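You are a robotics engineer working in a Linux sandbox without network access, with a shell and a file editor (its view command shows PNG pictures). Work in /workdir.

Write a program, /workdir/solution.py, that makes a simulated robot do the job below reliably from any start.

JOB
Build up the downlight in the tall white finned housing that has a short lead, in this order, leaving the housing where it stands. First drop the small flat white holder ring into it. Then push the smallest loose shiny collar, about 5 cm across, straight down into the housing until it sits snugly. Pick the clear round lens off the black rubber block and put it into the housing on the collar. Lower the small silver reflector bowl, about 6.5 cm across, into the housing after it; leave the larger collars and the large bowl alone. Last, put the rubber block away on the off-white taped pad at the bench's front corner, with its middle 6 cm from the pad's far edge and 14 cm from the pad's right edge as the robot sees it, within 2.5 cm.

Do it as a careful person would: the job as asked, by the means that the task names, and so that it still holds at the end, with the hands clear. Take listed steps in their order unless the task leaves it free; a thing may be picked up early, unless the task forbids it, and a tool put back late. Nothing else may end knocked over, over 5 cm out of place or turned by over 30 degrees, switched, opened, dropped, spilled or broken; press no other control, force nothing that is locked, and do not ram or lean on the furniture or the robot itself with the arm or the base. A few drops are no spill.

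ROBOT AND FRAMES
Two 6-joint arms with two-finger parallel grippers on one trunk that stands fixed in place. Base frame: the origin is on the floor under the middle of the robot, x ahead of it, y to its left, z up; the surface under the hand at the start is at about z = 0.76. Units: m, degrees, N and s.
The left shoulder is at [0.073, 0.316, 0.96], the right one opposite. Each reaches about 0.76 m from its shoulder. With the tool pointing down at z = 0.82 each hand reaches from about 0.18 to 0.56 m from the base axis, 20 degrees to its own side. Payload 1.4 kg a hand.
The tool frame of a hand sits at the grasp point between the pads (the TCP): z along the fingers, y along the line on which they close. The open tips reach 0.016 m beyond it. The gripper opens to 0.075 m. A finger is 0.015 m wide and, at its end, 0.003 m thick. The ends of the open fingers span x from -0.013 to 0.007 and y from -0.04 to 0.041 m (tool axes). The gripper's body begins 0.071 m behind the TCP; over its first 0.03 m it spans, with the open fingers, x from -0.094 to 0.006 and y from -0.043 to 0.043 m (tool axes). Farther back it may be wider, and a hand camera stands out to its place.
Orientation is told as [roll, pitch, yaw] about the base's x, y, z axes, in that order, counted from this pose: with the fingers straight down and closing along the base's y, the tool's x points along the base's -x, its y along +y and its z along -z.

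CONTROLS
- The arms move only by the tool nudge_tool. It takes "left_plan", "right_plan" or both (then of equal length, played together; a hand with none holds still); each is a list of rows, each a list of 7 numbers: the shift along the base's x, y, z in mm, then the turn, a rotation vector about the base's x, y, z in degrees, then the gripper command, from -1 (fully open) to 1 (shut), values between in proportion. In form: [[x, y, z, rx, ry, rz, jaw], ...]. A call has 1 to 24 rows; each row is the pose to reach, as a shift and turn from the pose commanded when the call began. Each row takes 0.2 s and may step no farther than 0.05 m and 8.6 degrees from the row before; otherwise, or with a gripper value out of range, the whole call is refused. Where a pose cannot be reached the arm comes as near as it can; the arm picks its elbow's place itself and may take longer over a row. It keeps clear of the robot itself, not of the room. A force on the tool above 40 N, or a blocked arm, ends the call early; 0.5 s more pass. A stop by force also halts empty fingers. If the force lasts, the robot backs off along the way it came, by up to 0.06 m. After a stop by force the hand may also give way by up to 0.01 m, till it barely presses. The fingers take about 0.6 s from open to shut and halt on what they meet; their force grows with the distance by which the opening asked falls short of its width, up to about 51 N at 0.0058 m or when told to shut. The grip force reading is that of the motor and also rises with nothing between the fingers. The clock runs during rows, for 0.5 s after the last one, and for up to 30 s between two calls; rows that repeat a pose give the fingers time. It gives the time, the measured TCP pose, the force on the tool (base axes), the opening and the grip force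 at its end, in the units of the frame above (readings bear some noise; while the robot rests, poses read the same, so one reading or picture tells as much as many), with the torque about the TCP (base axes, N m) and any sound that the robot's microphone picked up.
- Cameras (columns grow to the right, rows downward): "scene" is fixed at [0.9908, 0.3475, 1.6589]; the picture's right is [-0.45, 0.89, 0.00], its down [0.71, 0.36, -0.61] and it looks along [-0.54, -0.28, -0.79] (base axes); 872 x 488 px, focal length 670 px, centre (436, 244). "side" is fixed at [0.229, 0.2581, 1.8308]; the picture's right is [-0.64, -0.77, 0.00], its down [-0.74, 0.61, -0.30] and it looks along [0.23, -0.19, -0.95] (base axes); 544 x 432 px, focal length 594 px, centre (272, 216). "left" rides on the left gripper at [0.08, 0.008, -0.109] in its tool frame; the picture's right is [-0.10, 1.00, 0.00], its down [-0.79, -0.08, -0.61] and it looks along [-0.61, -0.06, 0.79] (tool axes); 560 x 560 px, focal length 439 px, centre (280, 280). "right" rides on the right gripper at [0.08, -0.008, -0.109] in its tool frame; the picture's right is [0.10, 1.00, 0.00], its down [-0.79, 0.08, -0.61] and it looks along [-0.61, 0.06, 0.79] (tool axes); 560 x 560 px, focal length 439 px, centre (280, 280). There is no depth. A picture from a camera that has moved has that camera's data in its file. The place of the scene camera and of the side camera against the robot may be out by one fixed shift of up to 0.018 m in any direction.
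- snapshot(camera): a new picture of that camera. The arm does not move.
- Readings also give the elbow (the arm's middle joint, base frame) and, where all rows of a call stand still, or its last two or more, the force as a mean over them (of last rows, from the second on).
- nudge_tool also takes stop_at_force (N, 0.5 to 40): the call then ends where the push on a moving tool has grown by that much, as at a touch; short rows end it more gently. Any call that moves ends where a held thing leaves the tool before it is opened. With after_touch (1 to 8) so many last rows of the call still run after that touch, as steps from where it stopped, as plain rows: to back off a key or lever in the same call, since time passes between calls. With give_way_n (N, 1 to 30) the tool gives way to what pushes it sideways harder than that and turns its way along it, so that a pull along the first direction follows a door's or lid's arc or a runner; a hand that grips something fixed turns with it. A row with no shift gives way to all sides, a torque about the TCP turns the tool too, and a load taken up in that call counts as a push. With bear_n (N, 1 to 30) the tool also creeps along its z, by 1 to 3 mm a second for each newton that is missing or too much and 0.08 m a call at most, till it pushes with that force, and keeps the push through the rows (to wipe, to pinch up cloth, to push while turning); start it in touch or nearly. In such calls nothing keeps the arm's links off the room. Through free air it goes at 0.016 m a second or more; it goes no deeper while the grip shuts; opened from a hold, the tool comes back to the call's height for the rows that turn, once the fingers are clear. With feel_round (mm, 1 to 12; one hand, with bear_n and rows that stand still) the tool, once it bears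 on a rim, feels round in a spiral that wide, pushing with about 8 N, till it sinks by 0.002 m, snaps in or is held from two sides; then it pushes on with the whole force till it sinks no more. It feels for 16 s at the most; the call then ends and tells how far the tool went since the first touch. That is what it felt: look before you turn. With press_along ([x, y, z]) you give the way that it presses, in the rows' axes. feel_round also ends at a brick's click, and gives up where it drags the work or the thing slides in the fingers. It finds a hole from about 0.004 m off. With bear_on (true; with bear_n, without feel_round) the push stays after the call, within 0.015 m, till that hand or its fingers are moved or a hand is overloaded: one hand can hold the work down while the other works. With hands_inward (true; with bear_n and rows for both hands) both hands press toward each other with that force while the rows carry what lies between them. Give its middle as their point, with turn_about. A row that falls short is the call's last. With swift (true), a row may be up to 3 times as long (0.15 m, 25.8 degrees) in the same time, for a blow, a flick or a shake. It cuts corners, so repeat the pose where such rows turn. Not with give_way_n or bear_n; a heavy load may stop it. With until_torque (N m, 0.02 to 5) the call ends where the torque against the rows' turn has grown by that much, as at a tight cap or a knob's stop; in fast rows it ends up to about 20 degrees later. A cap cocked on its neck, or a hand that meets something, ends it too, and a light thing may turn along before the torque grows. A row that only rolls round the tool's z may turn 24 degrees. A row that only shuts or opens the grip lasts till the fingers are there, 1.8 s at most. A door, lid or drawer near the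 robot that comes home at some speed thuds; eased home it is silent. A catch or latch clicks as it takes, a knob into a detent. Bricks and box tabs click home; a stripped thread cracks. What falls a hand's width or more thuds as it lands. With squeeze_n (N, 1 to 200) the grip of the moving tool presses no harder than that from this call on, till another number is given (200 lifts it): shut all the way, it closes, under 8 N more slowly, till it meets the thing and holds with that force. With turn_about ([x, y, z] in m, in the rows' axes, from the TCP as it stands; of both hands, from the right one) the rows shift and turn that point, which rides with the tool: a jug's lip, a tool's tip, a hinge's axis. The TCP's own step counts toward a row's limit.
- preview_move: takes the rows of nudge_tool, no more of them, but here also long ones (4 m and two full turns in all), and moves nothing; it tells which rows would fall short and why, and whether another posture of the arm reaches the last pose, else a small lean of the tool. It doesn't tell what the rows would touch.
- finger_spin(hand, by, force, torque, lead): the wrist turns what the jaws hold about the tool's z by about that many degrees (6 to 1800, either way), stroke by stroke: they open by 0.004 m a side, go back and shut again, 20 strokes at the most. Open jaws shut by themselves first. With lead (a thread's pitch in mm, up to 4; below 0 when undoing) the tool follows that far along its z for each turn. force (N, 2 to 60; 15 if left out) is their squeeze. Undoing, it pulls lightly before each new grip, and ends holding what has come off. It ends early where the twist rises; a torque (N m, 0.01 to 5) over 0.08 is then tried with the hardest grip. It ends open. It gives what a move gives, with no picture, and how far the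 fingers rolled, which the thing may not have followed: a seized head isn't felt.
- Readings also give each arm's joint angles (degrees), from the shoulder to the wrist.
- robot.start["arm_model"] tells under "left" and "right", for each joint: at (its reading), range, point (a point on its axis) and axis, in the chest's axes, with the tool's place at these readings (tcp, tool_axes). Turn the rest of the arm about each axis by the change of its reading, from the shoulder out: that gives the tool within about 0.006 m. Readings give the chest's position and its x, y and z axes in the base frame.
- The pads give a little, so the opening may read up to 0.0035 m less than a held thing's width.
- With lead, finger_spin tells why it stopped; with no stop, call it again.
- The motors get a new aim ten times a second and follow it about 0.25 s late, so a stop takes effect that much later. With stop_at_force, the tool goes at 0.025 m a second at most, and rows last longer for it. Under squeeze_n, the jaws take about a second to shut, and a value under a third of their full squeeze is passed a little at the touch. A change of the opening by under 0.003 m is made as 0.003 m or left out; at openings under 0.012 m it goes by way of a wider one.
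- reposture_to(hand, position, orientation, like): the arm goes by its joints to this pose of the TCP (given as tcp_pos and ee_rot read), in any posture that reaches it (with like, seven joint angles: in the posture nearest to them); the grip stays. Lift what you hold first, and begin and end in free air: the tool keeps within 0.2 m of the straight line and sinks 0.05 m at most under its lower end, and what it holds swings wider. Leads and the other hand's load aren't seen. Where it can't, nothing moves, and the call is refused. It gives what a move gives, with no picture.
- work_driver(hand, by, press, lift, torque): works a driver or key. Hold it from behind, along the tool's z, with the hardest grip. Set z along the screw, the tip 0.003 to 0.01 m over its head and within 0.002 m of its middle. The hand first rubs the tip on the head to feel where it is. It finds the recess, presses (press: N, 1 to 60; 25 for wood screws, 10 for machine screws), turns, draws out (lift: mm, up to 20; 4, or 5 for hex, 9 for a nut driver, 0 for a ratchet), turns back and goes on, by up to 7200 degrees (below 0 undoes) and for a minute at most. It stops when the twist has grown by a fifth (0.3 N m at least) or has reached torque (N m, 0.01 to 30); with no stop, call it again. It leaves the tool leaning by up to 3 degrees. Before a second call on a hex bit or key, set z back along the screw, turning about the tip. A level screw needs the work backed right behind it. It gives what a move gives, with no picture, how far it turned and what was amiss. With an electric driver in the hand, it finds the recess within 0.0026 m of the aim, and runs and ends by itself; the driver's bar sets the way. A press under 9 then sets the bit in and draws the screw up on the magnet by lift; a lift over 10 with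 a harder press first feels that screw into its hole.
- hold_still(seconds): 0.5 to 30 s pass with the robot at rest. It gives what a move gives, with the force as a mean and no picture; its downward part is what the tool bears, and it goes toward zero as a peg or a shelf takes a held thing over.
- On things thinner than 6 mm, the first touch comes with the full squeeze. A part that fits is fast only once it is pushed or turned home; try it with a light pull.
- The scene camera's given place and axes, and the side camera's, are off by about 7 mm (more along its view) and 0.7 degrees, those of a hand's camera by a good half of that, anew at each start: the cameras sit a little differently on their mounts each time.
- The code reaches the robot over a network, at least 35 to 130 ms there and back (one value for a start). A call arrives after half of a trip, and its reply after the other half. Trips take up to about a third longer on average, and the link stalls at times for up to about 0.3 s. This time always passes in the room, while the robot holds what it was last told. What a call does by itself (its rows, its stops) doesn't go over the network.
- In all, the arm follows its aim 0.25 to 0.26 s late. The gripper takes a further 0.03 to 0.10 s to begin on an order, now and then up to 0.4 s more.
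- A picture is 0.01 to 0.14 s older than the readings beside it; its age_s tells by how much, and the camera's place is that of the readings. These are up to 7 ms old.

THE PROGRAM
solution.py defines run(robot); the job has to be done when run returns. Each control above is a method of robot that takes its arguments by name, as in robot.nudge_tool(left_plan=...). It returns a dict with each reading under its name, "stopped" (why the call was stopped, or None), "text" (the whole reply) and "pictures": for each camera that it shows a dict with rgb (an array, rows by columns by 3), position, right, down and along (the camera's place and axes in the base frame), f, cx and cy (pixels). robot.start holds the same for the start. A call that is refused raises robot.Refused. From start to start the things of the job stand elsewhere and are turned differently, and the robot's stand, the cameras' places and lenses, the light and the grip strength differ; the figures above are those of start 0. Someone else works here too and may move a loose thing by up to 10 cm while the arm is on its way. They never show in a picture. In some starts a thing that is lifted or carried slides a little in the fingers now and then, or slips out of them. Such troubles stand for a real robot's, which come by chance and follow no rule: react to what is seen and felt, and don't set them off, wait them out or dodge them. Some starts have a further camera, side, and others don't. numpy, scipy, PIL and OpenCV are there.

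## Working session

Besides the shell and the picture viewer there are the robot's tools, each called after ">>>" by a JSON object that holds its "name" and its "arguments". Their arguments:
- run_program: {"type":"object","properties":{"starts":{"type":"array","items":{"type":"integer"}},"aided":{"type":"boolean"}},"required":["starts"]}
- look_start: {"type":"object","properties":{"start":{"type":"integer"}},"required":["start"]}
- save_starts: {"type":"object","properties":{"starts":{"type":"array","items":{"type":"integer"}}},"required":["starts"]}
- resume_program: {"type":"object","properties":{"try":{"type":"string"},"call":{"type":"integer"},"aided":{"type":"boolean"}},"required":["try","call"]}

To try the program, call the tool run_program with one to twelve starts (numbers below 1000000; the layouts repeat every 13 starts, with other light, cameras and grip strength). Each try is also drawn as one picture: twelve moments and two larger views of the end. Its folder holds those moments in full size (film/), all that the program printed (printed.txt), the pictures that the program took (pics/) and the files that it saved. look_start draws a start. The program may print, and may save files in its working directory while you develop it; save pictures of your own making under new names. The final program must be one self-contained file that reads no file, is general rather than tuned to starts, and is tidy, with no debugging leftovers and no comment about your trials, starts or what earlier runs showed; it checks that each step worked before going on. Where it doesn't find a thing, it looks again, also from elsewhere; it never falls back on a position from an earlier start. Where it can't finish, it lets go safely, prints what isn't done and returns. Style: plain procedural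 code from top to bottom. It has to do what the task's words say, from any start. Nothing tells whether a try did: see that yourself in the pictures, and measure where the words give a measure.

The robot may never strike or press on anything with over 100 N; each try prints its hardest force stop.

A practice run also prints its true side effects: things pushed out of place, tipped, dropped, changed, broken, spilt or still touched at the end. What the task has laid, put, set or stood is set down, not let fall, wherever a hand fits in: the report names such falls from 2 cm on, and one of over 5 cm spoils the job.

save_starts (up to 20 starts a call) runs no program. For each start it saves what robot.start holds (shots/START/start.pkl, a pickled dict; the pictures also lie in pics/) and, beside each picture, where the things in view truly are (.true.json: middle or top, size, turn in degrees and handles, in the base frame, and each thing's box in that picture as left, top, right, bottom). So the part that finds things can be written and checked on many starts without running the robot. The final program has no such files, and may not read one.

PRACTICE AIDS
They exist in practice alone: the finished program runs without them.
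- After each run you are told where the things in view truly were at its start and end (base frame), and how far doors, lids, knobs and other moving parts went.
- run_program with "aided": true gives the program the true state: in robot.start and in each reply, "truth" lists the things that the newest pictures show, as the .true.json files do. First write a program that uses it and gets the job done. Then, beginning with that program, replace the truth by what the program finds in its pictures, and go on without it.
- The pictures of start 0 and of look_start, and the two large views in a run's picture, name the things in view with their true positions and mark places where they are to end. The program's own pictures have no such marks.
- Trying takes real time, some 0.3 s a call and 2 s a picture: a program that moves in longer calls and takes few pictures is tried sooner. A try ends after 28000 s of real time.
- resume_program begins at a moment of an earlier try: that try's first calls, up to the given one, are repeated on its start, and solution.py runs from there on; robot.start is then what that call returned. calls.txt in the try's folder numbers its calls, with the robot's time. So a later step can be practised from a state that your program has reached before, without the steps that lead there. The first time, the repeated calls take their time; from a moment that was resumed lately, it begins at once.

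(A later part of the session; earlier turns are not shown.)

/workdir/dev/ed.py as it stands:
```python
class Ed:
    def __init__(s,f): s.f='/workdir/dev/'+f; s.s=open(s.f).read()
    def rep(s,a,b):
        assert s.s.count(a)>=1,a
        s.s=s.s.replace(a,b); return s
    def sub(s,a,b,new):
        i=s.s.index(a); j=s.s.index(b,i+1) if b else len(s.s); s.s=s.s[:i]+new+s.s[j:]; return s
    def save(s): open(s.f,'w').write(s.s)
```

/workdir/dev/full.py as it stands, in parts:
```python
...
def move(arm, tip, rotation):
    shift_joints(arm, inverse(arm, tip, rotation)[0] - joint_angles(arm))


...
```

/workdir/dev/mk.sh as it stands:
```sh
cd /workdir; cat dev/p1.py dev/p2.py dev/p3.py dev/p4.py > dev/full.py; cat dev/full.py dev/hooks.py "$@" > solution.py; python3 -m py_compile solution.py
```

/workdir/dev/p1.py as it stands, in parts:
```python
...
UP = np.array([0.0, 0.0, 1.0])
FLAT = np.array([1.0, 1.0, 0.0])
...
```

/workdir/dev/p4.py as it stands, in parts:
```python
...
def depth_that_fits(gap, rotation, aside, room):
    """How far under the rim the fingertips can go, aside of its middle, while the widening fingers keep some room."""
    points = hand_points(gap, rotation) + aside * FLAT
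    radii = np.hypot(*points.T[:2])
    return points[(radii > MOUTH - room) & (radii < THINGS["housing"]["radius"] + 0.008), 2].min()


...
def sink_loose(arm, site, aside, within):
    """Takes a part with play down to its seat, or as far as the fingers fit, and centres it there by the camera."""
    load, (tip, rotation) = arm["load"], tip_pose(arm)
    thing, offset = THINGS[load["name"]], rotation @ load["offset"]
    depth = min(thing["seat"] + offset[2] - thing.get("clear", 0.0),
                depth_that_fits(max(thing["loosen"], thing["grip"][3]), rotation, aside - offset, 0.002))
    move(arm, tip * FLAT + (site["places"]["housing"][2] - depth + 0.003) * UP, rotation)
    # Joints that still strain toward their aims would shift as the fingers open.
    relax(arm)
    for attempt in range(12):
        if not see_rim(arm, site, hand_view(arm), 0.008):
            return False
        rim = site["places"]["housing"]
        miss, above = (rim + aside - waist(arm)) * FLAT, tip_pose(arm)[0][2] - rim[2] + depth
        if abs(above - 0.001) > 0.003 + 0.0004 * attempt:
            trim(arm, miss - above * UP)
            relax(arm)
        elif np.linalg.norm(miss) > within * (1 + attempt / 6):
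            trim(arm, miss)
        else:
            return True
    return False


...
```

```bash
cd /workdir; sed -n 386,600p dev/p4.py
```

```text
def reach_in(arm, site, aside, depth, gap=0.0):
    """Brings the fingertips just over a place in the housing, and returns that place."""
    rim = site["places"]["housing"]
    rotation = attitude(bearing(arm, rim), least_tilt(arm, rim))
    set_gap(arm, gap)
    travel(arm, rim + 0.012 * UP, rotation)
    for height, span in ((0.008, 0.02), (0.003, 0.008)):
        if not see_rim(arm, site, hand_view(arm), span):
            raise RuntimeError("the housing is not to be seen")
        place = site["places"]["housing"] + aside - depth * UP
        if height > 0.005:
            move(arm, place + height * UP, rotation)
        settle(arm, place + height * UP, 0.0015, tries=3)
    return place


def press_collar(arm, site, aside):
    """Pushes the collar straight down with the shut fingertips, as long as they stay on its top."""
    top = reach_in(arm, site, aside, THINGS["collar"]["seat"])
    for force in PUSHES:
        push_down(arm, force)
        if level_distance(tip_pose(arm)[0], top) > 0.009:
            break
    relax(arm)
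    rise(arm, site["places"]["housing"][2] + 0.015)


def centre_ring(arm, site, aside):
    """Draws the ring to the middle by its hole. This deep, the fingers nearly fill the mouth and can't go far aside."""
    rim, depth = site["places"]["housing"], THINGS["ring"]["seat"]
    middle = turn([0, 0, bearing(arm, rim)])[:, 0] * depth * np.radians(least_tilt(arm, rim) - UPRIGHT)
    start = middle + clipped(aside - middle, 0.007)
    touch_down(arm, reach_in(arm, site, start, depth)[2] - 0.008)
    tip, rotation = tip_pose(arm)
    end = middle - clipped(0.3 * aside + middle, 0.007)
    move(arm, tip + end - start + 0.0005 * UP, rotation)
    rise(arm, site["places"]["housing"][2] + 0.015)


def centre_collar(arm, site, aside, sideways):
    """Straddles the collar's cone and shoves it sideways to the middle, with the ring under it."""
    top = reach_in(arm, site, aside, THINGS["collar"]["seat"], THINGS["collar"]["loosen"])
    settle(arm, top - 0.005 * UP, 0.0015, tries=3)
    goal = aside - (aside @ sideways + CONE_PLAY * np.sign(aside @ sideways)) * sideways
    for _ in range(3):
        see_rim(arm, site, hand_view(arm), 0.008)
        miss = (site["places"]["housing"] + goal - tip_pose(arm)[0]) * FLAT
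        if np.linalg.norm(miss) < 0.001:
            break
        trim(arm, miss)
    rise(arm, site["places"]["housing"][2] + 0.015)


def look_inside(arm, site, name):
    """Looks down into the housing. Returns how far off the middle the part lies there, or None if it doesn't."""
    for _ in range(2):
        look_at(arm, site["places"]["housing"], into=True)
        view = hand_view(arm)
        housing = measure_standing(view, "housing", site["places"]["housing"], 0.035)
        if housing["quality"] > 0.5:
            return measure_inside(view, housing, name)
        if not locate(arm, site, "housing"):
            break
    raise RuntimeError("the housing is not to be seen")


def build_in(arm, site, name):
    """Gets one part onto its seat, looking into the housing after each step for what is still to do."""
    pressed, drags = False, 0
    for attempt in range(TRIES):
        try:
            aside = look_inside(arm, site, name) if attempt else None
            sideways = turn([0, 0, bearing(arm, site["places"]["housing"])])[:, 1]
            if aside is None:
                found = locate(arm, site, name)
                if not found:
                    return False
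                tilt = max(least_tilt(arm, site["places"]["housing"]), least_tilt(arm, found["top"]))
                take(arm, site, name, found, tilt)
                site["places"].pop(name)
                put_in(arm, site, name)
            elif name == "ring" and drags < 2 and np.linalg.norm(aside) > THINGS[name]["astray"]:
                drags += 1
                centre_ring(arm, site, aside)
            elif name == "collar" and drags < 2 and not pressed and abs(aside @ sideways) > THINGS[name]["astray"]:
                # Its posts stand to either side, and one of them would be in the reflector's way.
                drags += 1
                centre_collar(arm, site, aside, sideways)
            elif name == "collar" and not pressed:
                press_collar(arm, site, aside)
                pressed = True
            else:
                site["aside"] = aside
                site["loose"].remove(name)
                return True
        except (RuntimeError, arm["robot"].Refused) as trouble:
            print(f"{name}: {trouble}")
            let_go(arm)
    return False


# ---------------------------------------------------------------- the block

def block_and_goal(views):
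    """The block's place and its goal on the pad, as the mean over the pictures that show both. None for what doesn't show."""
    goals, pairs = [], []
    for view in views:
        goal = pad_goal(view)
        if goal is None:
            continue
        goals.append(goal)
        # Nothing else on the pad is dark, so less of the block has to show there.
        hits = [place for score, place in sightings(view, "block", *WORK_AREA)
                if score > 0.75 or level_distance(place, goal) < 0.04]
        if hits:
            pairs.append((hits[0], goal))
    if pairs:
        return np.mean(pairs, 0)
    return None, np.mean(goals, 0) if goals else None


def look_at_pad(site):
    """Looks with the fixed cameras. If the pad doesn't show, the right arm makes way and the left hand looks too."""
    left, right = site["left"], site["right"]
    block, goal = block_and_goal(fixed_views(site).values())
    if goal is not None:
        return block, goal
    rest(right, joint_angles(right)[0])
    travel(left, left["shoulder"] * FLAT + turn([0, 0, -55]) @ [0.38, 0, BENCH + 0.25], attitude(-55, 20))
    view = bench_view(left)
    rest(left, -30)
    return block_and_goal([view, *fixed_views(site).values()])


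def put_block_away(site):
    """Carries the block to the pad, measures where it has come to lie and moves it again till that is right."""
    left, right = site["left"], site["right"]
    site["loose"].append("block")
    rest(left, -30)
    for _ in range(TRIES):
        block, goal = look_at_pad(site)
        if goal is None:
            return False
        if block is not None and level_distance(block, goal) < 0.015:
            return True
        arm, shoulder = (left, -30) if least_tilt(left, goal) < 42 else (right, 40)
        try:
            if arm is right and joint_angles(arm)[0] < 20:
                rest(arm, joint_angles(arm)[0])
                rest(arm, shoulder)
            found = locate(arm, site, "block")
            if not found or block is None and level_distance(found["top"], goal) < 0.015:
                rest(arm, shoulder)
                return bool(found)
            tilt = max(least_tilt(arm, goal), least_tilt(arm, found["top"]))
            take(arm, site, "block", found, tilt)
            origin = arm["load"]["origin"]
            if block is None or level_distance(origin, block) > 0.03:
                block = origin * FLAT + levels("block")[0] * UP
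            set_down(arm, goal + origin - block + BLOCK[2] * UP, attitude(bearing(arm, goal), tilt))
        except (RuntimeError, arm["robot"].Refused) as trouble:
            print(f"block: {trouble}")
            let_go(arm)
        rest(arm, shoulder)
    return False


# ---------------------------------------------------------------- the job

def run(robot):
    left, right = new_arm(robot, "left"), new_arm(robot, "right")
    left["inward"], right["inward"] = -1, 1
    site = dict(robot=robot, left=left, right=right, places={}, aside=np.zeros(3),
                loose=["housing", "ring", "reflector", "lens", "collar"],
                hands={name: ["left", "right"] if name == "block" else ["left"] for name in THINGS},
                shifts={camera: np.zeros(3) for camera in ("scene", "side") if camera in robot.start["pictures"]})
    to_do = PARTS + ["block"]
    try:
        if tip_pose(right)[0][1] > -0.25:
            rest(right, joint_angles(right)[0])
        housing = locate(left, site, "housing")
        if housing:
            register(site, housing["top"])
            while to_do and (put_block_away(site) if to_do[0] == "block" else build_in(left, site, to_do[0])):
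                to_do.pop(0)
    except (RuntimeError, ValueError, robot.Refused) as trouble:
        print("stopped:", trouble)
    if to_do:
        for arm in (left, right):
            if arm["load"] or arm is left:
                let_go(arm)
        print("not done:", ", ".join(to_do))
    else:
        print("done")
```

```bash
cd /workdir; python3 - <<'E'
import sys; sys.path.insert(0,'dev')
from ed import Ed
import os; os.chdir('dev')
s=open('p4.py').read()
a='''    depth = min(thing["seat"] + offset[2] - thing.get("clear", 0.0),
                depth_that_fits(max(thing["loosen"], thing["grip"][3]), rotation, aside - offset, 0.002))
    move(arm, tip * FLAT + (site["places"]["housing"][2] - depth + 0.003) * UP, rotation)
'''
b='''    clear = thing.get("clear", 0.0)
    depth = min(thing["seat"] + offset[2] - clear,
                depth_that_fits(max(thing["loosen"], thing["grip"][3]), rotation, aside - offset, 0.002))
    move(arm, tip * FLAT + (site["places"]["housing"][2] - depth + max(0.003, clear)) * UP, rotation)
'''
assert s.count(a)==1
open('p4.py','w').write(s.replace(a,b))
E
sh dev/mk.sh; cat dev/t39.py | head -50; cat dev/sm.sh
```

```text
import sys; sys.path.insert(0,'/workdir/dev')
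import re,glob,numpy as np
num=lambda s:np.array([float(x) for x in re.findall(r'-?\d+\.?\d*',s)])
R=[];K=[]
for d in sorted(glob.glob(sys.argv[1] if len(sys.argv)>1 else '/workdir/runs/0[5-9]*_start*/dbg.txt')):
    L=open(d).read().split('\n')
    def true(p):
        o=[]
        for l in L:
            m=re.search(r"TRUE \[\('%s', \[([^]]*)\], (\d+), \[([^]]*)\].*\('housing', \[([^]]*)\]"%p,l)
            if m: o.append(((num(m[1])-num(m[4]))*1e3,int(m[2]),num(m[4])[:2],num(m[3])[0]*1e3))
        return o
    r,c=true('ring'),true('collar'); k=[i for i,l in enumerate(L) if 'release collar' in l]
    if len(r)<2 or len(c)!=2 or len(k)!=1: continue
    k=k[0]
    tip=lambda l:num(re.search(r'tip \[([^]]*)\]',l)[1])
    b=[l for l in L[:k] if l.startswith('      .')][-1]; a=[l for l in L[k:] if l.startswith('      .')][0]
    u=c[0][2]-[.073,.316]; dist=np.linalg.norm(u); u=np.r_[u/dist,0]; v=np.cross([0,0,1],u)
    dt=tip(a)-tip(b); fall=c[1][0]-c[0][0]; rel=c[0][0]-r[-1][0]; land=c[1][0]-r[-1][0]
    R.append((dist*1e3,dt@u,dt@v,dt[2],fall@u,fall@v,rel@u,rel@v,land@u,land@v,c[0][1],c[0][3],c[1][1],'move<' in b)); K.append(d.split('/')[-2])
R=np.array(R,float); N='dist du dv dz fallu fallv relu relv landu landv tilt0 bot0 tilt1 lastmove'.split(); C=np.corrcoef(R.T)
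print(len(R))
for i,n in enumerate(N): print('%8s mean %7.2f sd %5.2f  corr fallu %5.2f fallv %5.2f landu %5.2f landv %5.2f'%(n,R[:,i].mean(),R[:,i].std(),C[4,i],C[5,i],C[8,i],C[9,i]))
np.set_printoptions(precision=1,suppress=True,linewidth=200)
for k,r in zip(K,R):
    if np.hypot(r[8],r[9])>2.9 or r[12]>1 or len(R)<25: print(k,r)
import pickle
if len(sys.argv)==1:
    K2,R2=pickle.load(open('/tmp/t38.pkl','rb')); assert K2==K
    N2='run dist err errz free0 free1 dz dz2 dconf ctilt ringerr trimerr rel'.split()
    cols={n:R2[:,i] for i,n in enumerate(N2)}; cols.update({n:R[:,i] for i,n in enumerate(N)})
    for use in (['trimerr'],['trimerr','du'],['trimerr','du','free0'],['trimerr','du','free0','tilt0','dist','dz2','dconf','ctilt']):
        X=np.c_[np.ones(len(R)),np.array([cols[u]-cols[u].mean() for u in use]).T]; y=cols['landu']; c=np.linalg.lstsq(X,y,rcond=None)[0]; res=y-X@c; s=np.sqrt(res@res/(len(y)-len(c))); se=s*np.sqrt(np.diag(np.linalg.inv(X.T@X)))
        print(' '.join('%s %.3f(%.2f)'%(n,a,b) for n,a,b in zip(['c']+use,c,se)),'resid %.2f'%s)
# one line a start: how each part came to lie
for d in /workdir/runs/$(printf %03d $1)_start*; do echo "$(basename $d) $(for p in ring collar lens reflector; do grep -A6 "release $p" $d/dbg.txt | grep -B3 -m1 'XXXX' ; grep -B1 -A3 "release $p" $d/dbg.txt | grep -o "TRUE \[('$p[^)]*), ('housing', [^]]*\]" | tail -2 | python3 -c "
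import sys,re
o=[]
for l in sys.stdin:
    n=[float(x) for x in re.findall(r'-?\d+\.?\d*',l)]
    o.append('(%.0f,%.0f z%.0f t%d)'%((n[0]-n[6])*1e3,(n[1]-n[7])*1e3,n[4]*1e3,n[3]))
print('$p'[:3],'>'.join(o),end=' ')"; done) pokes $(grep -c '> sink_close' $d/dbg.txt)"; done
```

>>> {"name": "run_program", "arguments": {"starts": [244,245,246,247,248,249,250,251,252,253,254,255], "aided": true}}

```text
start 244: the program ran to its end; ended at 262 s after 276 calls; force stops 0; side effects: none; picture: runs/101_start244/film.png
truly, at the start (base frame, m): holder ring middle [0.58, 0.275, 0.762], turned 167.0 degrees; downlight housing middle [0.516, 0.05, 0.794], turned 4.0 degrees; reflector collar middle [0.41, -0.01, 0.774], turned -90.0 degrees; first housing mouth top [0.516, 0.05, 0.775], turned 12.0 degrees; lens middle [0.39, 0.09, 0.785], turned -90.0 degrees; reflector middle [0.43, 0.19, 0.776], turned -90.0 degrees; rubber block middle [0.39, 0.09, 0.772], turned -90.0 degrees; taped work pad top [0.384, -0.232, 0.762], turned -90.0 degrees; right torque collar middle [0.375, -0.355, 0.971], turned to 60.0 degrees (shut 0.0, open 200.0); electric screwdriver middle [0.376, -0.355, 1.085], turned -60.0 degrees; right driver bit middle [0.374, -0.355, 0.917], turned to -0.0 degrees (shut 0.0, open 360.0); tissue paper middle [0.314, -0.265, 0.762], its own corners [[0.274, -0.246, 0.762], [0.295, -0.305, 0.762], [0.353, -0.283, 0.762], [0.332, -0.225, 0.762]], 100% lying open; right start lever middle [0.388, -0.376, 1.057], turned to -0.0 degrees (shut 0.0, open 4.0); tissue paper middle [0.36, 0.306, 0.762], its own corners [[0.351, 0.303, 0.764], [0.356, 0.297, 0.76], [0.369, 0.308, 0.76], [0.363, 0.315, 0.76]], 100% lying open; large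 reflector collar middle [0.418, 0.652, 0.78], turned -22.0 degrees; lead connector middle [0.502, -0.036, 0.763], turned -27.0 degrees
truly, at the end (base frame, m): holder ring middle [0.512, 0.051, 0.778], turned 140.0 degrees; downlight housing middle [0.516, 0.05, 0.794], turned 3.0 degrees; reflector collar middle [0.512, 0.051, 0.79], turned -121.0 degrees; first housing mouth top [0.516, 0.05, 0.775], turned 11.0 degrees; lens middle [0.514, 0.051, 0.805], turned -117.0 degrees; reflector middle [0.516, 0.05, 0.812], turned -100.0 degrees; rubber block middle [0.456, -0.247, 0.774], turned -85.0 degrees; taped work pad top [0.384, -0.232, 0.762], turned -90.0 degrees; electric screwdriver middle [0.376, -0.355, 1.085], turned -60.0 degrees; right start lever middle [0.388, -0.376, 1.057], turned to -0.0 degrees (shut 0.0, open 4.0); right torque collar middle [0.375, -0.355, 0.971], turned to 60.0 degrees (shut 0.0, open 200.0); right driver bit middle [0.374, -0.355, 0.917], turned to -0.0 degrees (shut 0.0, open 360.0); tissue paper middle [0.314, -0.265, 0.762], its own corners [[0.274, -0.246, 0.762], [0.295, -0.305, 0.762], [0.353, -0.283, 0.762], [0.332, -0.225, 0.762]], 100% lying open; tissue paper middle [0.36, 0.306, 0.762], its own corners [[0.351, 0.303, 0.764], [0.356, 0.297, 0.76], [0.369, 0.308, 0.76], [0.363, 0.315, 0.76]], 100% lying open
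truly, parts that move: right torque collar turns from 0 (shut) to 200 (open) degrees: 60 at the start, 60 to 60 on the way, 60 at the end; right driver bit turns from 0 (shut) to 360 (open) degrees: -0 at the start, -0 to -0 on the way, -0 at the end; right start lever turns from 0 (shut) to 4 (open) degrees: -0 at the start, -0 to -0 on the way, -0 at the end; first housing left screw turns from 1800 (shut) to 0 (open) degrees: -0 at the start, -0 to -0 on the way, -0 at the end
collar: the collar sits badly in the fingers
done
calls 276 pics 78 real 366 s cpu 26

start 245: the program ran to its end; ended at 211 s after 229 calls; force stops 0; side effects: none; picture: runs/101_start245/film.png
truly, at the start (base frame, m): holder ring middle [0.493, 0.3, 0.762], turned -178.0 degrees; downlight housing middle [0.543, 0.145, 0.794], turned 35.0 degrees; reflector collar middle [0.36, 0.04, 0.774], turned -90.0 degrees; first housing mouth top [0.543, 0.145, 0.775], turned 43.0 degrees; lens middle [0.34, 0.14, 0.785], turned -90.0 degrees; reflector middle [0.38, 0.24, 0.776], turned -90.0 degrees; rubber block middle [0.34, 0.14, 0.772], turned -90.0 degrees; taped work pad top [0.334, -0.182, 0.762], turned -90.0 degrees; right torque collar middle [0.325, -0.305, 0.971], turned to 60.0 degrees (shut 0.0, open 200.0); electric screwdriver middle [0.326, -0.305, 1.085], turned -60.0 degrees; right driver bit middle [0.324, -0.305, 0.917], turned to -0.0 degrees (shut 0.0, open 360.0); right start lever middle [0.338, -0.326, 1.057], turned to -0.0 degrees (shut 0.0, open 4.0); tissue paper middle [0.31, 0.356, 0.762], its own corners [[0.301, 0.353, 0.764], [0.306, 0.347, 0.76], [0.319, 0.358, 0.76], [0.313, 0.365, 0.76]], 100% lying open; tissue paper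 middle [0.264, -0.215, 0.762], its own corners [[0.224, -0.196, 0.762], [0.245, -0.255, 0.762], [0.303, -0.233, 0.762], [0.282, -0.175, 0.762]], 100% lying open; small downlight housing middle [0.491, -0.169, 0.783], turned -90.0 degrees; large reflector collar middle [0.368, 0.702, 0.78], turned -22.0 degrees
truly, at the end (base frame, m): downlight housing middle [0.543, 0.145, 0.794], turned 35.0 degrees; reflector collar middle [0.54, 0.146, 0.79], turned -103.0 degrees; first housing mouth top [0.543, 0.145, 0.775], turned 43.0 degrees; lens middle [0.541, 0.146, 0.805], turned -106.0 degrees; reflector middle [0.543, 0.145, 0.812], turned -97.0 degrees; rubber block middle [0.411, -0.191, 0.774], turned -145.0 degrees; taped work pad top [0.334, -0.182, 0.762], turned -90.0 degrees; electric screwdriver middle [0.326, -0.305, 1.085], turned -60.0 degrees; right start lever middle [0.338, -0.326, 1.057], turned to -0.0 degrees (shut 0.0, open 4.0); right torque collar middle [0.325, -0.305, 0.971], turned to 60.0 degrees (shut 0.0, open 200.0); right driver bit middle [0.324, -0.305, 0.917], turned to -0.0 degrees (shut 0.0, open 360.0); tissue paper middle [0.31, 0.356, 0.762], its own corners [[0.301, 0.353, 0.764], [0.306, 0.347, 0.76], [0.319, 0.358, 0.76], [0.313, 0.365, 0.76]], 100% lying open; tissue paper middle [0.264, -0.215, 0.762], its own corners [[0.224, -0.196, 0.762], [0.245, -0.255, 0.762], [0.303, -0.233, 0.762], [0.282, -0.175, 0.762]], 100% lying open; small downlight housing middle [0.491, -0.169, 0.783], turned -90.0 degrees
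truly, parts that move: right torque collar turns from 0 (shut) to 200 (open) degrees: 60 at the start, 60 to 60 on the way, 60 at the end; right driver bit turns from 0 (shut) to 360 (open) degrees: -0 at the start, -0 to -0 on the way, -0 at the end; right start lever turns from 0 (shut) to 4 (open) degrees: -0 at the start, -0 to -0 on the way, -0 at the end
done
calls 229 pics 65 real 306 s cpu 24

start 246: the program ran to its end; ended at 213 s after 246 calls; force stops 0; side effects: none; picture: runs/101_start246/film.png
truly, at the start (base frame, m): holder ring middle [0.437, 0.376, 0.762], turned 149.0 degrees; downlight housing middle [0.575, 0.148, 0.794], turned 71.0 degrees; reflector collar middle [0.41, 0.09, 0.774], turned -90.0 degrees; first housing mouth top [0.575, 0.148, 0.775], turned 79.0 degrees; reflector middle [0.43, 0.29, 0.776], turned -90.0 degrees; rubber block middle [0.39, 0.19, 0.772], turned -90.0 degrees; taped work pad top [0.384, -0.132, 0.762], turned -90.0 degrees; right driver bit middle [0.375, -0.255, 0.917], turned to -0.0 degrees (shut 0.0, open 360.0); right torque collar middle [0.375, -0.255, 0.971], turned to 60.0 degrees (shut 0.0, open 200.0); tape roll middle [0.499, -0.318, 0.786], turned -90.0 degrees; LED test bulb middle [0.417, -0.451, 0.69], turned 0.0 degrees; right start lever middle [0.388, -0.276, 1.057], turned to -0.0 degrees (shut 0.0, open 4.0); rail light plug middle [0.554, -0.461, 0.701], turned 180.0 degrees; electric screwdriver middle [0.376, -0.255, 1.085], turned -60.0 degrees; tissue paper middle [0.314, -0.165, 0.762], its own corners [[0.274, -0.146, 0.762], [0.295, -0.205, 0.762], [0.353, -0.183, 0.762], [0.332, -0.125, 0.762]], 100% lying open; test lamp switch middle [0.61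, -0.469, 0.703], turned to -11.0 degrees (shut -11.0, open 11.0)
truly, at the end (base frame, m): downlight housing middle [0.574, 0.149, 0.794], turned 71.0 degrees; reflector collar middle [0.574, 0.149, 0.79], turned -103.0 degrees; first housing mouth top [0.574, 0.149, 0.775], turned 79.0 degrees; reflector middle [0.574, 0.149, 0.812], turned -103.0 degrees; rubber block middle [0.448, -0.142, 0.774], turned -135.0 degrees; taped work pad top [0.384, -0.132, 0.762], turned -90.0 degrees; right driver bit middle [0.375, -0.255, 0.917], turned to -0.0 degrees (shut 0.0, open 360.0); right torque collar middle [0.375, -0.255, 0.971], turned to 60.0 degrees (shut 0.0, open 200.0); tape roll middle [0.499, -0.318, 0.786], turned -90.0 degrees; LED test bulb middle [0.417, -0.451, 0.69], turned 0.0 degrees; right start lever middle [0.388, -0.276, 1.057], turned to -0.0 degrees (shut 0.0, open 4.0); rail light plug middle [0.554, -0.461, 0.701], turned 180.0 degrees; electric screwdriver middle [0.376, -0.255, 1.085], turned -60.0 degrees; tissue paper middle [0.314, -0.165, 0.762], its own corners [[0.274, -0.146, 0.762], [0.295, -0.205, 0.762], [0.353, -0.183, 0.762], [0.332, -0.125, 0.762]], 100% lying open; test lamp switch middle [0.61, -0.469, 0.703], turned to -11.0 degrees (shut -11.0, open 11.0); screwdriver mains switch middle [0.63, -0.469, 0.701], turned to 11.0 degrees (shut -11.0, open 11.0)
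truly, parts that move: right driver bit turns from 0 (shut) to 360 (open) degrees: -0 at the start, -0 to -0 on the way, -0 at the end; right torque collar turns from 0 (shut) to 200 (open) degrees: 60 at the start, 60 to 60 on the way, 60 at the end; right start lever turns from 0 (shut) to 4 (open) degrees: -0 at the start, -0 to -0 on the way, -0 at the end; test lamp switch turns from -11 (shut) to 11 (open) degrees: -11 at the start, -11 to -11 on the way, -11 at the end; screwdriver mains switch turns from -11 (shut) to 11 (open) degrees: 11 at the start, 11 to 11 on the way, 11 at the end
done
calls 246 pics 73 real 328 s cpu 24

start 247: the program ran to its end; ended at 219 s after 236 calls; force stops 0; side effects: none; picture: runs/101_start247/film.png
truly, at the start (base frame, m): holder ring middle [0.568, 0.358, 0.762], turned 149.0 degrees; downlight housing middle [0.655, 0.204, 0.794], turned -23.0 degrees; reflector collar middle [0.46, 0.14, 0.774], turned -90.0 degrees; first housing mouth top [0.655, 0.204, 0.775], turned -15.0 degrees; lens middle [0.44, 0.24, 0.785], turned -90.0 degrees; reflector middle [0.48, 0.34, 0.776], turned -90.0 degrees; rubber block middle [0.44, 0.24, 0.772], turned -90.0 degrees; taped work pad top [0.434, -0.082, 0.762], turned -90.0 degrees; right driver bit middle [0.425, -0.205, 0.917], turned to -0.0 degrees (shut 0.0, open 360.0); right torque collar middle [0.425, -0.205, 0.971], turned to 60.0 degrees (shut 0.0, open 200.0); tape roll middle [0.549, -0.268, 0.786], turned -90.0 degrees; right start lever middle [0.438, -0.226, 1.057], turned to -0.0 degrees (shut 0.0, open 4.0); tissue paper middle [0.364, -0.115, 0.762], its own corners [[0.324, -0.096, 0.762], [0.345, -0.155, 0.762], [0.403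, -0.133, 0.762], [0.382, -0.075, 0.762]], 100% lying open; LED test bulb middle [0.467, -0.401, 0.69], turned 0.0 degrees; electric screwdriver middle [0.426, -0.205, 1.085], turned -60.0 degrees; rail light plug middle [0.604, -0.411, 0.701], turned 180.0 degrees
truly, at the end (base frame, m): downlight housing middle [0.654, 0.204, 0.794], turned -23.0 degrees; reflector collar middle [0.654, 0.204, 0.79], turned -100.0 degrees; first housing mouth top [0.654, 0.204, 0.775], turned -15.0 degrees; lens middle [0.655, 0.204, 0.805], turned -99.0 degrees; reflector middle [0.654, 0.204, 0.812], turned -106.0 degrees; rubber block middle [0.505, -0.094, 0.774], turned -132.0 degrees; taped work pad top [0.434, -0.082, 0.762], turned -90.0 degrees; right driver bit middle [0.425, -0.205, 0.917], turned to -0.0 degrees (shut 0.0, open 360.0); right torque collar middle [0.425, -0.205, 0.971], turned to 60.0 degrees (shut 0.0, open 200.0); tape roll middle [0.549, -0.268, 0.786], turned -90.0 degrees; right start lever middle [0.438, -0.226, 1.057], turned to -0.0 degrees (shut 0.0, open 4.0); tissue paper middle [0.364, -0.115, 0.762], its own corners [[0.324, -0.096, 0.762], [0.345, -0.155, 0.762], [0.403, -0.133, 0.762], [0.382, -0.075, 0.762]], 100% lying open; LED test bulb middle [0.467, -0.401, 0.69], turned 0.0 degrees; electric screwdriver middle [0.426, -0.205, 1.085], turned -60.0 degrees; rail light plug middle [0.604, -0.411, 0.701], turned 180.0 degrees; small downlight housing middle [0.591, -0.069, 0.783], turned -90.0 degrees
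truly, parts that move: right driver bit turns from 0 (shut) to 360 (open) degrees: -0 at the start, -0 to -0 on the way, -0 at the end; right torque collar turns from 0 (shut) to 200 (open) degrees: 60 at the start, 60 to 60 on the way, 60 at the end; right start lever turns from 0 (shut) to 4 (open) degrees: -0 at the start, -0 to -0 on the way, -0 at the end; first housing left screw turns from 1800 (shut) to 0 (open) degrees: -0 at the start, -0 to -0 on the way, -0 at the end
done
calls 236 pics 73 real 323 s cpu 24

start 248: the program ran to its end; ended at 231 s after 255 calls; force stops 0; side effects: none; picture: runs/101_start248/film.png
truly, at the start (base frame, m): holder ring middle [0.569, 0.35, 0.762], turned 107.0 degrees; downlight housing middle [0.547, 0.088, 0.794], turned -76.0 degrees; reflector collar middle [0.36, 0.04, 0.774], turned -90.0 degrees; first housing mouth top [0.547, 0.088, 0.775], turned -68.0 degrees; reflector middle [0.38, 0.24, 0.776], turned -90.0 degrees; rubber block middle [0.34, 0.14, 0.772], turned -90.0 degrees; taped work pad top [0.334, -0.182, 0.762], turned -90.0 degrees; right driver bit middle [0.325, -0.305, 0.917], turned to -0.0 degrees (shut 0.0, open 360.0); tape roll middle [0.449, -0.368, 0.786], turned -90.0 degrees; right torque collar middle [0.325, -0.305, 0.971], turned to 60.0 degrees (shut 0.0, open 200.0); right start lever middle [0.338, -0.326, 1.057], turned to -0.0 degrees (shut 0.0, open 4.0); LED test bulb middle [0.367, -0.501, 0.69], turned 0.0 degrees; electric screwdriver middle [0.326, -0.305, 1.085], turned -60.0 degrees; rail light plug middle [0.504, -0.511, 0.701], turned 180.0 degrees; tissue paper middle [0.264, -0.215, 0.762], its own corners [[0.224, -0.196, 0.762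], [0.245, -0.255, 0.762], [0.303, -0.233, 0.762], [0.282, -0.175, 0.762]], 100% lying open; test lamp switch middle [0.56, -0.519, 0.703], turned to -11.0 degrees (shut -11.0, open 11.0)
truly, at the end (base frame, m): holder ring middle [0.545, 0.088, 0.778], turned 72.0 degrees; downlight housing middle [0.546, 0.089, 0.794], turned -75.0 degrees; reflector collar middle [0.545, 0.089, 0.79], turned -116.0 degrees; first housing mouth top [0.546, 0.089, 0.775], turned -67.0 degrees; reflector middle [0.545, 0.089, 0.812], turned -103.0 degrees; rubber block middle [0.407, -0.195, 0.774], turned -145.0 degrees; taped work pad top [0.334, -0.182, 0.762], turned -90.0 degrees; right driver bit middle [0.325, -0.305, 0.917], turned to -0.0 degrees (shut 0.0, open 360.0); tape roll middle [0.449, -0.368, 0.786], turned -90.0 degrees; right torque collar middle [0.325, -0.305, 0.971], turned to 60.0 degrees (shut 0.0, open 200.0); right start lever middle [0.338, -0.326, 1.057], turned to -0.0 degrees (shut 0.0, open 4.0); LED test bulb middle [0.367, -0.501, 0.69], turned 0.0 degrees; electric screwdriver middle [0.326, -0.305, 1.085], turned -60.0 degrees; rail light plug middle [0.504, -0.511, 0.701], turned 180.0 degrees; tissue paper middle [0.264, -0.215, 0.762], its own corners [[0.224, -0.196, 0.762], [0.245, -0.255, 0.762], [0.303, -0.233, 0.762], [0.282, -0.175, 0.762]], 100% lying open; test lamp switch middle [0.56, -0.519, 0.703], turned to -11.0 degrees (shut -11.0, open 11.0)
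truly, parts that move: right driver bit turns from 0 (shut) to 360 (open) degrees: -0 at the start, -0 to -0 on the way, -0 at the end; right torque collar turns from 0 (shut) to 200 (open) degrees: 60 at the start, 60 to 60 on the way, 60 at the end; right start lever turns from 0 (shut) to 4 (open) degrees: -0 at the start, -0 to -0 on the way, -0 at the end; test lamp switch turns from -11 (shut) to 11 (open) degrees: -11 at the start, -11 to -11 on the way, -11 at the end
ring: the ring is not to be seen under the hand
done
calls 255 pics 75 real 350 s cpu 26

start 249: the program ran to its end; ended at 226 s after 246 calls; force stops 0; side effects: none; picture: runs/101_start249/film.png
truly, at the start (base frame, m): holder ring middle [0.56, 0.179, 0.762], turned 91.0 degrees; downlight housing middle [0.489, 0.065, 0.794], turned -85.0 degrees; reflector collar middle [0.36, 0.04, 0.774], turned -90.0 degrees; first housing mouth top [0.489, 0.065, 0.775], turned -77.0 degrees; lens middle [0.34, 0.14, 0.785], turned -90.0 degrees; reflector middle [0.38, 0.24, 0.776], turned -90.0 degrees; rubber block middle [0.34, 0.14, 0.772], turned -90.0 degrees; taped work pad top [0.334, -0.182, 0.762], turned -90.0 degrees; right torque collar middle [0.325, -0.305, 0.971], turned to 60.0 degrees (shut 0.0, open 200.0); electric screwdriver middle [0.326, -0.305, 1.085], turned -60.0 degrees; tissue paper middle [0.31, 0.356, 0.762], its own corners [[0.301, 0.353, 0.764], [0.306, 0.347, 0.76], [0.319, 0.358, 0.76], [0.313, 0.365, 0.76]], 100% lying open; right driver bit middle [0.324, -0.305, 0.917], turned to -0.0 degrees (shut 0.0, open 360.0); right start lever middle [0.338, -0.326, 1.057], turned to -0.0 degrees (shut 0.0, open 4.0); tissue paper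 middle [0.264, -0.215, 0.762], its own corners [[0.224, -0.196, 0.762], [0.245, -0.255, 0.762], [0.303, -0.233, 0.762], [0.282, -0.175, 0.762]], 100% lying open; lead connector middle [0.403, 0.077, 0.763], turned -115.0 degrees; downlight lead middle [0.439, 0.063, 0.764]
truly, at the end (base frame, m): downlight housing middle [0.488, 0.064, 0.794], turned -85.0 degrees; reflector collar middle [0.486, 0.067, 0.79], turned -117.0 degrees; first housing mouth top [0.488, 0.064, 0.775], turned -77.0 degrees; lens middle [0.488, 0.066, 0.805], turned -117.0 degrees; reflector middle [0.488, 0.064, 0.812], turned -125.0 degrees; rubber block middle [0.403, -0.204, 0.774], turned -144.0 degrees; taped work pad top [0.334, -0.182, 0.762], turned -90.0 degrees; electric screwdriver middle [0.326, -0.305, 1.085], turned -60.0 degrees; right start lever middle [0.338, -0.326, 1.057], turned to -0.0 degrees (shut 0.0, open 4.0); right torque collar middle [0.325, -0.305, 0.971], turned to 60.0 degrees (shut 0.0, open 200.0); right driver bit middle [0.324, -0.305, 0.917], turned to -0.0 degrees (shut 0.0, open 360.0); tissue paper middle [0.264, -0.215, 0.762], its own corners [[0.224, -0.196, 0.762], [0.245, -0.255, 0.762], [0.303, -0.233, 0.762], [0.282, -0.175, 0.762]], 100% lying open; tissue paper middle [0.31, 0.356, 0.762], its own corners [[0.301, 0.353, 0.764], [0.306, 0.347, 0.76], [0.319, 0.358, 0.76], [0.313, 0.365, 0.76]], 100% lying open; small downlight housing middle [0.491, -0.169, 0.783], turned -90.0 degrees
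truly, parts that move: right torque collar turns from 0 (shut) to 200 (open) degrees: 60 at the start, 60 to 60 on the way, 60 at the end; right driver bit turns from 0 (shut) to 360 (open) degrees: -0 at the start, -0 to -0 on the way, -0 at the end; right start lever turns from 0 (shut) to 4 (open) degrees: -0 at the start, -0 to -0 on the way, -0 at the end
reflector: the reflector is not to be seen under the hand
done
calls 246 pics 71 real 330 s cpu 25

start 250: the program ran to its end; ended at 241 s after 257 calls; force stops 0; side effects: none; picture: runs/101_start250/film.png
truly, at the start (base frame, m): holder ring middle [0.587, 0.343, 0.762], turned 147.0 degrees; downlight housing middle [0.467, 0.103, 0.794], turned -89.0 degrees; reflector collar middle [0.36, 0.04, 0.774], turned -90.0 degrees; first housing mouth top [0.467, 0.103, 0.775], turned -81.0 degrees; lens middle [0.34, 0.14, 0.785], turned -90.0 degrees; reflector middle [0.38, 0.24, 0.776], turned -90.0 degrees; rubber block middle [0.34, 0.14, 0.772], turned -90.0 degrees; taped work pad top [0.334, -0.182, 0.762], turned -90.0 degrees; right torque collar middle [0.325, -0.305, 0.971], turned to 60.0 degrees (shut 0.0, open 200.0); electric screwdriver middle [0.326, -0.305, 1.085], turned -60.0 degrees; right driver bit middle [0.324, -0.305, 0.917], turned to -0.0 degrees (shut 0.0, open 360.0); right start lever middle [0.338, -0.326, 1.057], turned to -0.0 degrees (shut 0.0, open 4.0); tissue paper middle [0.264, -0.215, 0.762], its own corners [[0.224, -0.196, 0.762], [0.245, -0.255, 0.762], [0.303, -0.233, 0.762], [0.282, -0.175, 0.762]], 100% lying open; tissue paper middle [0.31, 0.356, 0.762], its own corners [[0.301, 0.353, 0.764], [0.306, 0.347, 0.76], [0.319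, 0.358, 0.76], [0.313, 0.365, 0.76]], 100% lying open; lead connector middle [0.382, 0.12, 0.763], turned -119.0 degrees; downlight lead middle [0.418, 0.104, 0.764]
truly, at the end (base frame, m): downlight housing middle [0.467, 0.102, 0.794], turned -88.0 degrees; reflector collar middle [0.467, 0.102, 0.79], turned -120.0 degrees; first housing mouth top [0.467, 0.102, 0.775], turned -80.0 degrees; lens middle [0.469, 0.102, 0.805], turned -119.0 degrees; reflector middle [0.467, 0.102, 0.812], turned -106.0 degrees; rubber block middle [0.412, -0.192, 0.774], turned -149.0 degrees; taped work pad top [0.334, -0.182, 0.762], turned -90.0 degrees; electric screwdriver middle [0.326, -0.305, 1.085], turned -60.0 degrees; right start lever middle [0.338, -0.326, 1.057], turned to -0.0 degrees (shut 0.0, open 4.0); right torque collar middle [0.325, -0.305, 0.971], turned to 60.0 degrees (shut 0.0, open 200.0); right driver bit middle [0.324, -0.305, 0.917], turned to -0.0 degrees (shut 0.0, open 360.0); tissue paper middle [0.31, 0.356, 0.762], its own corners [[0.301, 0.353, 0.764], [0.306, 0.347, 0.76], [0.319, 0.358, 0.76], [0.313, 0.365, 0.76]], 100% lying open; tissue paper middle [0.264, -0.215, 0.762], its own corners [[0.224, -0.196, 0.762], [0.245, -0.255, 0.762], [0.303, -0.233, 0.762], [0.282, -0.175, 0.762]], 100% lying open; small downlight housing middle [0.491, -0.169, 0.783], turned -90.0 degrees; lead connector middle [0.382, 0.12, 0.763], turned -120.0 degrees; tape roll middle [0.449, -0.369, 0.786], turned -90.0 degrees
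truly, parts that move: right torque collar turns from 0 (shut) to 200 (open) degrees: 60 at the start, 60 to 60 on the way, 60 at the end; right driver bit turns from 0 (shut) to 360 (open) degrees: -0 at the start, -0 to -0 on the way, -0 at the end; right start lever turns from 0 (shut) to 4 (open) degrees: -0 at the start, -0 to -0 on the way, -0 at the end
done
calls 257 pics 73 real 352 s cpu 23

start 251: the program ran to its end; ended at 267 s after 280 calls; force stops 0; side effects: none; picture: runs/101_start251/film.png
truly, at the start (base frame, m): holder ring middle [0.552, 0.354, 0.762], turned -3.0 degrees; downlight housing middle [0.626, 0.158, 0.794], turned -125.0 degrees; reflector collar middle [0.41, 0.04, 0.774], turned -90.0 degrees; first housing mouth top [0.626, 0.158, 0.775], turned -117.0 degrees; lens middle [0.39, 0.14, 0.785], turned -90.0 degrees; reflector middle [0.43, 0.24, 0.776], turned -90.0 degrees; rubber block middle [0.39, 0.14, 0.772], turned -90.0 degrees; taped work pad top [0.384, -0.182, 0.762], turned -90.0 degrees; right torque collar middle [0.375, -0.305, 0.971], turned to 60.0 degrees (shut 0.0, open 200.0); electric screwdriver middle [0.376, -0.305, 1.085], turned -60.0 degrees; right driver bit middle [0.374, -0.305, 0.917], turned to -0.0 degrees (shut 0.0, open 360.0); right start lever middle [0.388, -0.326, 1.057], turned to -0.0 degrees (shut 0.0, open 4.0); tissue paper middle [0.314, -0.215, 0.762], its own corners [[0.274, -0.196, 0.762], [0.295, -0.255, 0.762], [0.353, -0.233, 0.762], [0.332, -0.175, 0.762]], 100% lying open; tissue paper middle [0.36, 0.356, 0.762], its own corners [[0.351, 0.353, 0.764], [0.356, 0.347, 0.76], [0.369, 0.358, 0.76], [0.363, 0.365, 0.76]], 100% lying open;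 large reflector collar middle [0.418, 0.702, 0.78], turned -22.0 degrees; small downlight housing middle [0.541, -0.169, 0.783], turned -90.0 degrees
truly, at the end (base frame, m): holder ring middle [0.614, 0.161, 0.777], turned -10.0 degrees; downlight housing middle [0.626, 0.158, 0.794], turned -124.0 degrees; reflector collar middle [0.621, 0.158, 0.792], turned -106.0 degrees; first housing mouth top [0.626, 0.158, 0.775], turned -116.0 degrees; lens middle [0.627, 0.157, 0.807], turned -106.0 degrees; reflector middle [0.626, 0.158, 0.811], turned -94.0 degrees; rubber block middle [0.454, -0.191, 0.774], turned -144.0 degrees; taped work pad top [0.384, -0.182, 0.762], turned -90.0 degrees; electric screwdriver middle [0.376, -0.305, 1.085], turned -60.0 degrees; right start lever middle [0.388, -0.326, 1.057], turned to -0.0 degrees (shut 0.0, open 4.0); right torque collar middle [0.375, -0.305, 0.971], turned to 60.0 degrees (shut 0.0, open 200.0); right driver bit middle [0.374, -0.305, 0.917], turned to -0.0 degrees (shut 0.0, open 360.0); tissue paper middle [0.36, 0.356, 0.762], its own corners [[0.351, 0.353, 0.764], [0.356, 0.347, 0.76], [0.369, 0.358, 0.76], [0.363, 0.365, 0.76]], 100% lying open; tissue paper middle [0.314, -0.215, 0.762], its own corners [[0.274, -0.196, 0.762], [0.295, -0.255, 0.762], [0.353, -0.233, 0.762], [0.332, -0.175, 0.762]], 100% lying open
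truly, parts that move: right torque collar turns from 0 (shut) to 200 (open) degrees: 60 at the start, 60 to 60 on the way, 60 at the end; right driver bit turns from 0 (shut) to 360 (open) degrees: -0 at the start, -0 to -0 on the way, -0 at the end; right start lever turns from 0 (shut) to 4 (open) degrees: -0 at the start, -0 to -0 on the way, -0 at the end
ring: stopped (left hand): the held thing left the tool; the commanded pose is now the mea
block: the block is not to be seen under the hand
done
calls 280 pics 78 real 373 s cpu 30

start 252: the program ran to its end; ended at 213 s after 239 calls; force stops 0; side effects: none; picture: runs/101_start252/film.png
truly, at the start (base frame, m): holder ring middle [0.516, 0.435, 0.762], turned -82.0 degrees; downlight housing middle [0.598, 0.131, 0.794], turned -64.0 degrees; reflector collar middle [0.41, 0.09, 0.774], turned -90.0 degrees; first housing mouth top [0.598, 0.131, 0.775], turned -56.0 degrees; reflector middle [0.43, 0.29, 0.776], turned -90.0 degrees; rubber block middle [0.39, 0.19, 0.772], turned -90.0 degrees; taped work pad top [0.384, -0.132, 0.762], turned -90.0 degrees; right driver bit middle [0.375, -0.255, 0.917], turned to -0.0 degrees (shut 0.0, open 360.0); right torque collar middle [0.375, -0.255, 0.971], turned to 60.0 degrees (shut 0.0, open 200.0); tape roll middle [0.499, -0.318, 0.786], turned -90.0 degrees; LED test bulb middle [0.417, -0.451, 0.69], turned 0.0 degrees; right start lever middle [0.388, -0.276, 1.057], turned to -0.0 degrees (shut 0.0, open 4.0); rail light plug middle [0.554, -0.461, 0.701], turned 180.0 degrees; electric screwdriver middle [0.376, -0.255, 1.085], turned -60.0 degrees; tissue paper middle [0.314, -0.165, 0.762], its own corners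 [[0.274, -0.146, 0.762], [0.295, -0.205, 0.762], [0.353, -0.183, 0.762], [0.332, -0.125, 0.762]], 100% lying open; test lamp switch middle [0.61, -0.469, 0.703], turned to -11.0 degrees (shut -11.0, open 11.0)
truly, at the end (base frame, m): holder ring middle [0.599, 0.131, 0.778], turned -117.0 degrees; downlight housing middle [0.598, 0.131, 0.794], turned -65.0 degrees; reflector collar middle [0.602, 0.131, 0.79], turned -108.0 degrees; first housing mouth top [0.598, 0.131, 0.775], turned -57.0 degrees; lens middle [0.602, 0.13, 0.805], turned -107.0 degrees; reflector middle [0.598, 0.131, 0.812], turned -107.0 degrees; rubber block middle [0.456, -0.149, 0.774], turned -138.0 degrees; taped work pad top [0.384, -0.132, 0.762], turned -90.0 degrees; right driver bit middle [0.375, -0.255, 0.917], turned to -0.0 degrees (shut 0.0, open 360.0); right torque collar middle [0.375, -0.255, 0.971], turned to 60.0 degrees (shut 0.0, open 200.0); tape roll middle [0.499, -0.318, 0.786], turned -90.0 degrees; LED test bulb middle [0.417, -0.451, 0.69], turned 0.0 degrees; right start lever middle [0.388, -0.276, 1.057], turned to -0.0 degrees (shut 0.0, open 4.0); rail light plug middle [0.554, -0.461, 0.701], turned 180.0 degrees; electric screwdriver middle [0.376, -0.255, 1.085], turned -60.0 degrees; tissue paper middle [0.314, -0.165, 0.762], its own corners [[0.274, -0.146, 0.762], [0.295, -0.205, 0.762], [0.353, -0.183, 0.762], [0.332, -0.125, 0.762]], 100% lying open
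truly, parts that move: right driver bit turns from 0 (shut) to 360 (open) degrees: -0 at the start, -0 to -0 on the way, -0 at the end; right torque collar turns from 0 (shut) to 200 (open) degrees: 60 at the start, 60 to 60 on the way, 60 at the end; right start lever turns from 0 (shut) to 4 (open) degrees: -0 at the start, -0 to -0 on the way, -0 at the end; test lamp switch turns from -11 (shut) to 11 (open) degrees: -11 at the start, -11 to -11 on the way, -11 at the end
done
calls 239 pics 70 real 316 s cpu 24

start 253: the program ran to its end; ended at 204 s after 234 calls; force stops 0; side effects: none; picture: runs/101_start253/film.png
truly, at the start (base frame, m): holder ring middle [0.515, 0.127, 0.762], turned 3.0 degrees; downlight housing middle [0.593, 0.011, 0.794], turned -10.0 degrees; reflector collar middle [0.41, -0.06, 0.774], turned -90.0 degrees; first housing mouth top [0.593, 0.011, 0.775], turned -2.0 degrees; lens middle [0.39, 0.04, 0.785], turned -90.0 degrees; reflector middle [0.43, 0.14, 0.776], turned -90.0 degrees; rubber block middle [0.39, 0.04, 0.772], turned -90.0 degrees; taped work pad top [0.384, -0.282, 0.762], turned -90.0 degrees; large reflector collar middle [0.418, 0.602, 0.78], turned -22.0 degrees; tissue paper middle [0.36, 0.256, 0.762], its own corners [[0.351, 0.253, 0.764], [0.356, 0.247, 0.76], [0.369, 0.258, 0.76], [0.363, 0.265, 0.76]], 100% lying open; right torque collar middle [0.375, -0.405, 0.971], turned to 60.0 degrees (shut 0.0, open 200.0); tissue paper middle [0.313, -0.315, 0.762], its own corners [[0.274, -0.296, 0.762], [0.295, -0.355, 0.762], [0.353, -0.333, 0.762], [0.332, -0.275, 0.762]], 100% lying open; electric screwdriver middle [0.376, -0.405, 1.085], turned -60.0 degrees;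 right driver bit middle [0.374, -0.405, 0.917], turned to -0.0 degrees (shut 0.0, open 360.0); right start lever middle [0.388, -0.426, 1.057], turned to -0.0 degrees (shut 0.0, open 4.0); large reflector collar middle [0.562, 0.483, 0.78], turned -28.0 degrees
truly, at the end (base frame, m): holder ring middle [0.595, 0.009, 0.778], turned -10.0 degrees; downlight housing middle [0.593, 0.011, 0.794], turned -10.0 degrees; reflector collar middle [0.597, 0.009, 0.79], turned -121.0 degrees; first housing mouth top [0.593, 0.011, 0.775], turned -2.0 degrees; lens middle [0.597, 0.008, 0.805], turned -122.0 degrees; reflector middle [0.593, 0.011, 0.812], turned -96.0 degrees; rubber block middle [0.454, -0.306, 0.774], turned -90.0 degrees; taped work pad top [0.384, -0.282, 0.762], turned -90.0 degrees; electric screwdriver middle [0.376, -0.405, 1.085], turned -60.0 degrees; right torque collar middle [0.375, -0.405, 0.971], turned to 60.0 degrees (shut 0.0, open 200.0); right start lever middle [0.388, -0.426, 1.057], turned to -0.0 degrees (shut 0.0, open 4.0); right driver bit middle [0.374, -0.405, 0.917], turned to -0.0 degrees (shut 0.0, open 360.0); tissue paper middle [0.36, 0.256, 0.762], its own corners [[0.351, 0.253, 0.764], [0.356, 0.247, 0.76], [0.369, 0.258, 0.76], [0.363, 0.265, 0.76]], 100% lying open; tissue paper middle [0.313, -0.315, 0.762], its own corners [[0.274, -0.296, 0.762], [0.295, -0.355, 0.762], [0.353, -0.333, 0.762], [0.332, -0.275, 0.762]], 100% lying open; large reflector collar middle [0.418, 0.602, 0.78], turned -22.0 degrees
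truly, parts that move: right torque collar turns from 0 (shut) to 200 (open) degrees: 60 at the start, 60 to 60 on the way, 60 at the end; right driver bit turns from 0 (shut) to 360 (open) degrees: -0 at the start, -0 to -0 on the way, -0 at the end; right start lever turns from 0 (shut) to 4 (open) degrees: -0 at the start, -0 to -0 on the way, -0 at the end; first housing left screw turns from 1800 (shut) to 0 (open) degrees: -0 at the start, -0 to -0 on the way, -0 at the end
done
calls 234 pics 70 real 302 s cpu 23

start 254: the program ran to its end; ended at 244 s after 266 calls; force stops 0; side effects: none; picture: runs/101_start254/film.png
truly, at the start (base frame, m): holder ring middle [0.6, 0.202, 0.762], turned -92.0 degrees; downlight housing middle [0.597, 0.033, 0.794], turned 115.0 degrees; reflector collar middle [0.41, -0.01, 0.774], turned -90.0 degrees; first housing mouth top [0.597, 0.033, 0.775], turned 123.0 degrees; lens middle [0.39, 0.09, 0.785], turned -90.0 degrees; reflector middle [0.43, 0.19, 0.776], turned -90.0 degrees; rubber block middle [0.39, 0.09, 0.772], turned -90.0 degrees; taped work pad top [0.384, -0.232, 0.762], turned -90.0 degrees; right torque collar middle [0.375, -0.355, 0.971], turned to 60.0 degrees (shut 0.0, open 200.0); electric screwdriver middle [0.376, -0.355, 1.085], turned -60.0 degrees; right driver bit middle [0.375, -0.355, 0.917], turned to -0.0 degrees (shut 0.0, open 360.0); right start lever middle [0.388, -0.376, 1.057], turned to -0.0 degrees (shut 0.0, open 4.0); tissue paper middle [0.314, -0.265, 0.762], its own corners [[0.274, -0.246, 0.762], [0.295, -0.305, 0.762], [0.353, -0.283, 0.762], [0.332, -0.225, 0.762]], 100% lying open; tissue paper middle [0.36, 0.306, 0.762], its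 own corners [[0.351, 0.303, 0.764], [0.356, 0.297, 0.76], [0.369, 0.309, 0.76], [0.363, 0.315, 0.76]], 100% lying open; large reflector collar middle [0.418, 0.652, 0.78], turned -22.0 degrees; small downlight housing middle [0.541, -0.219, 0.783], turned -90.0 degrees
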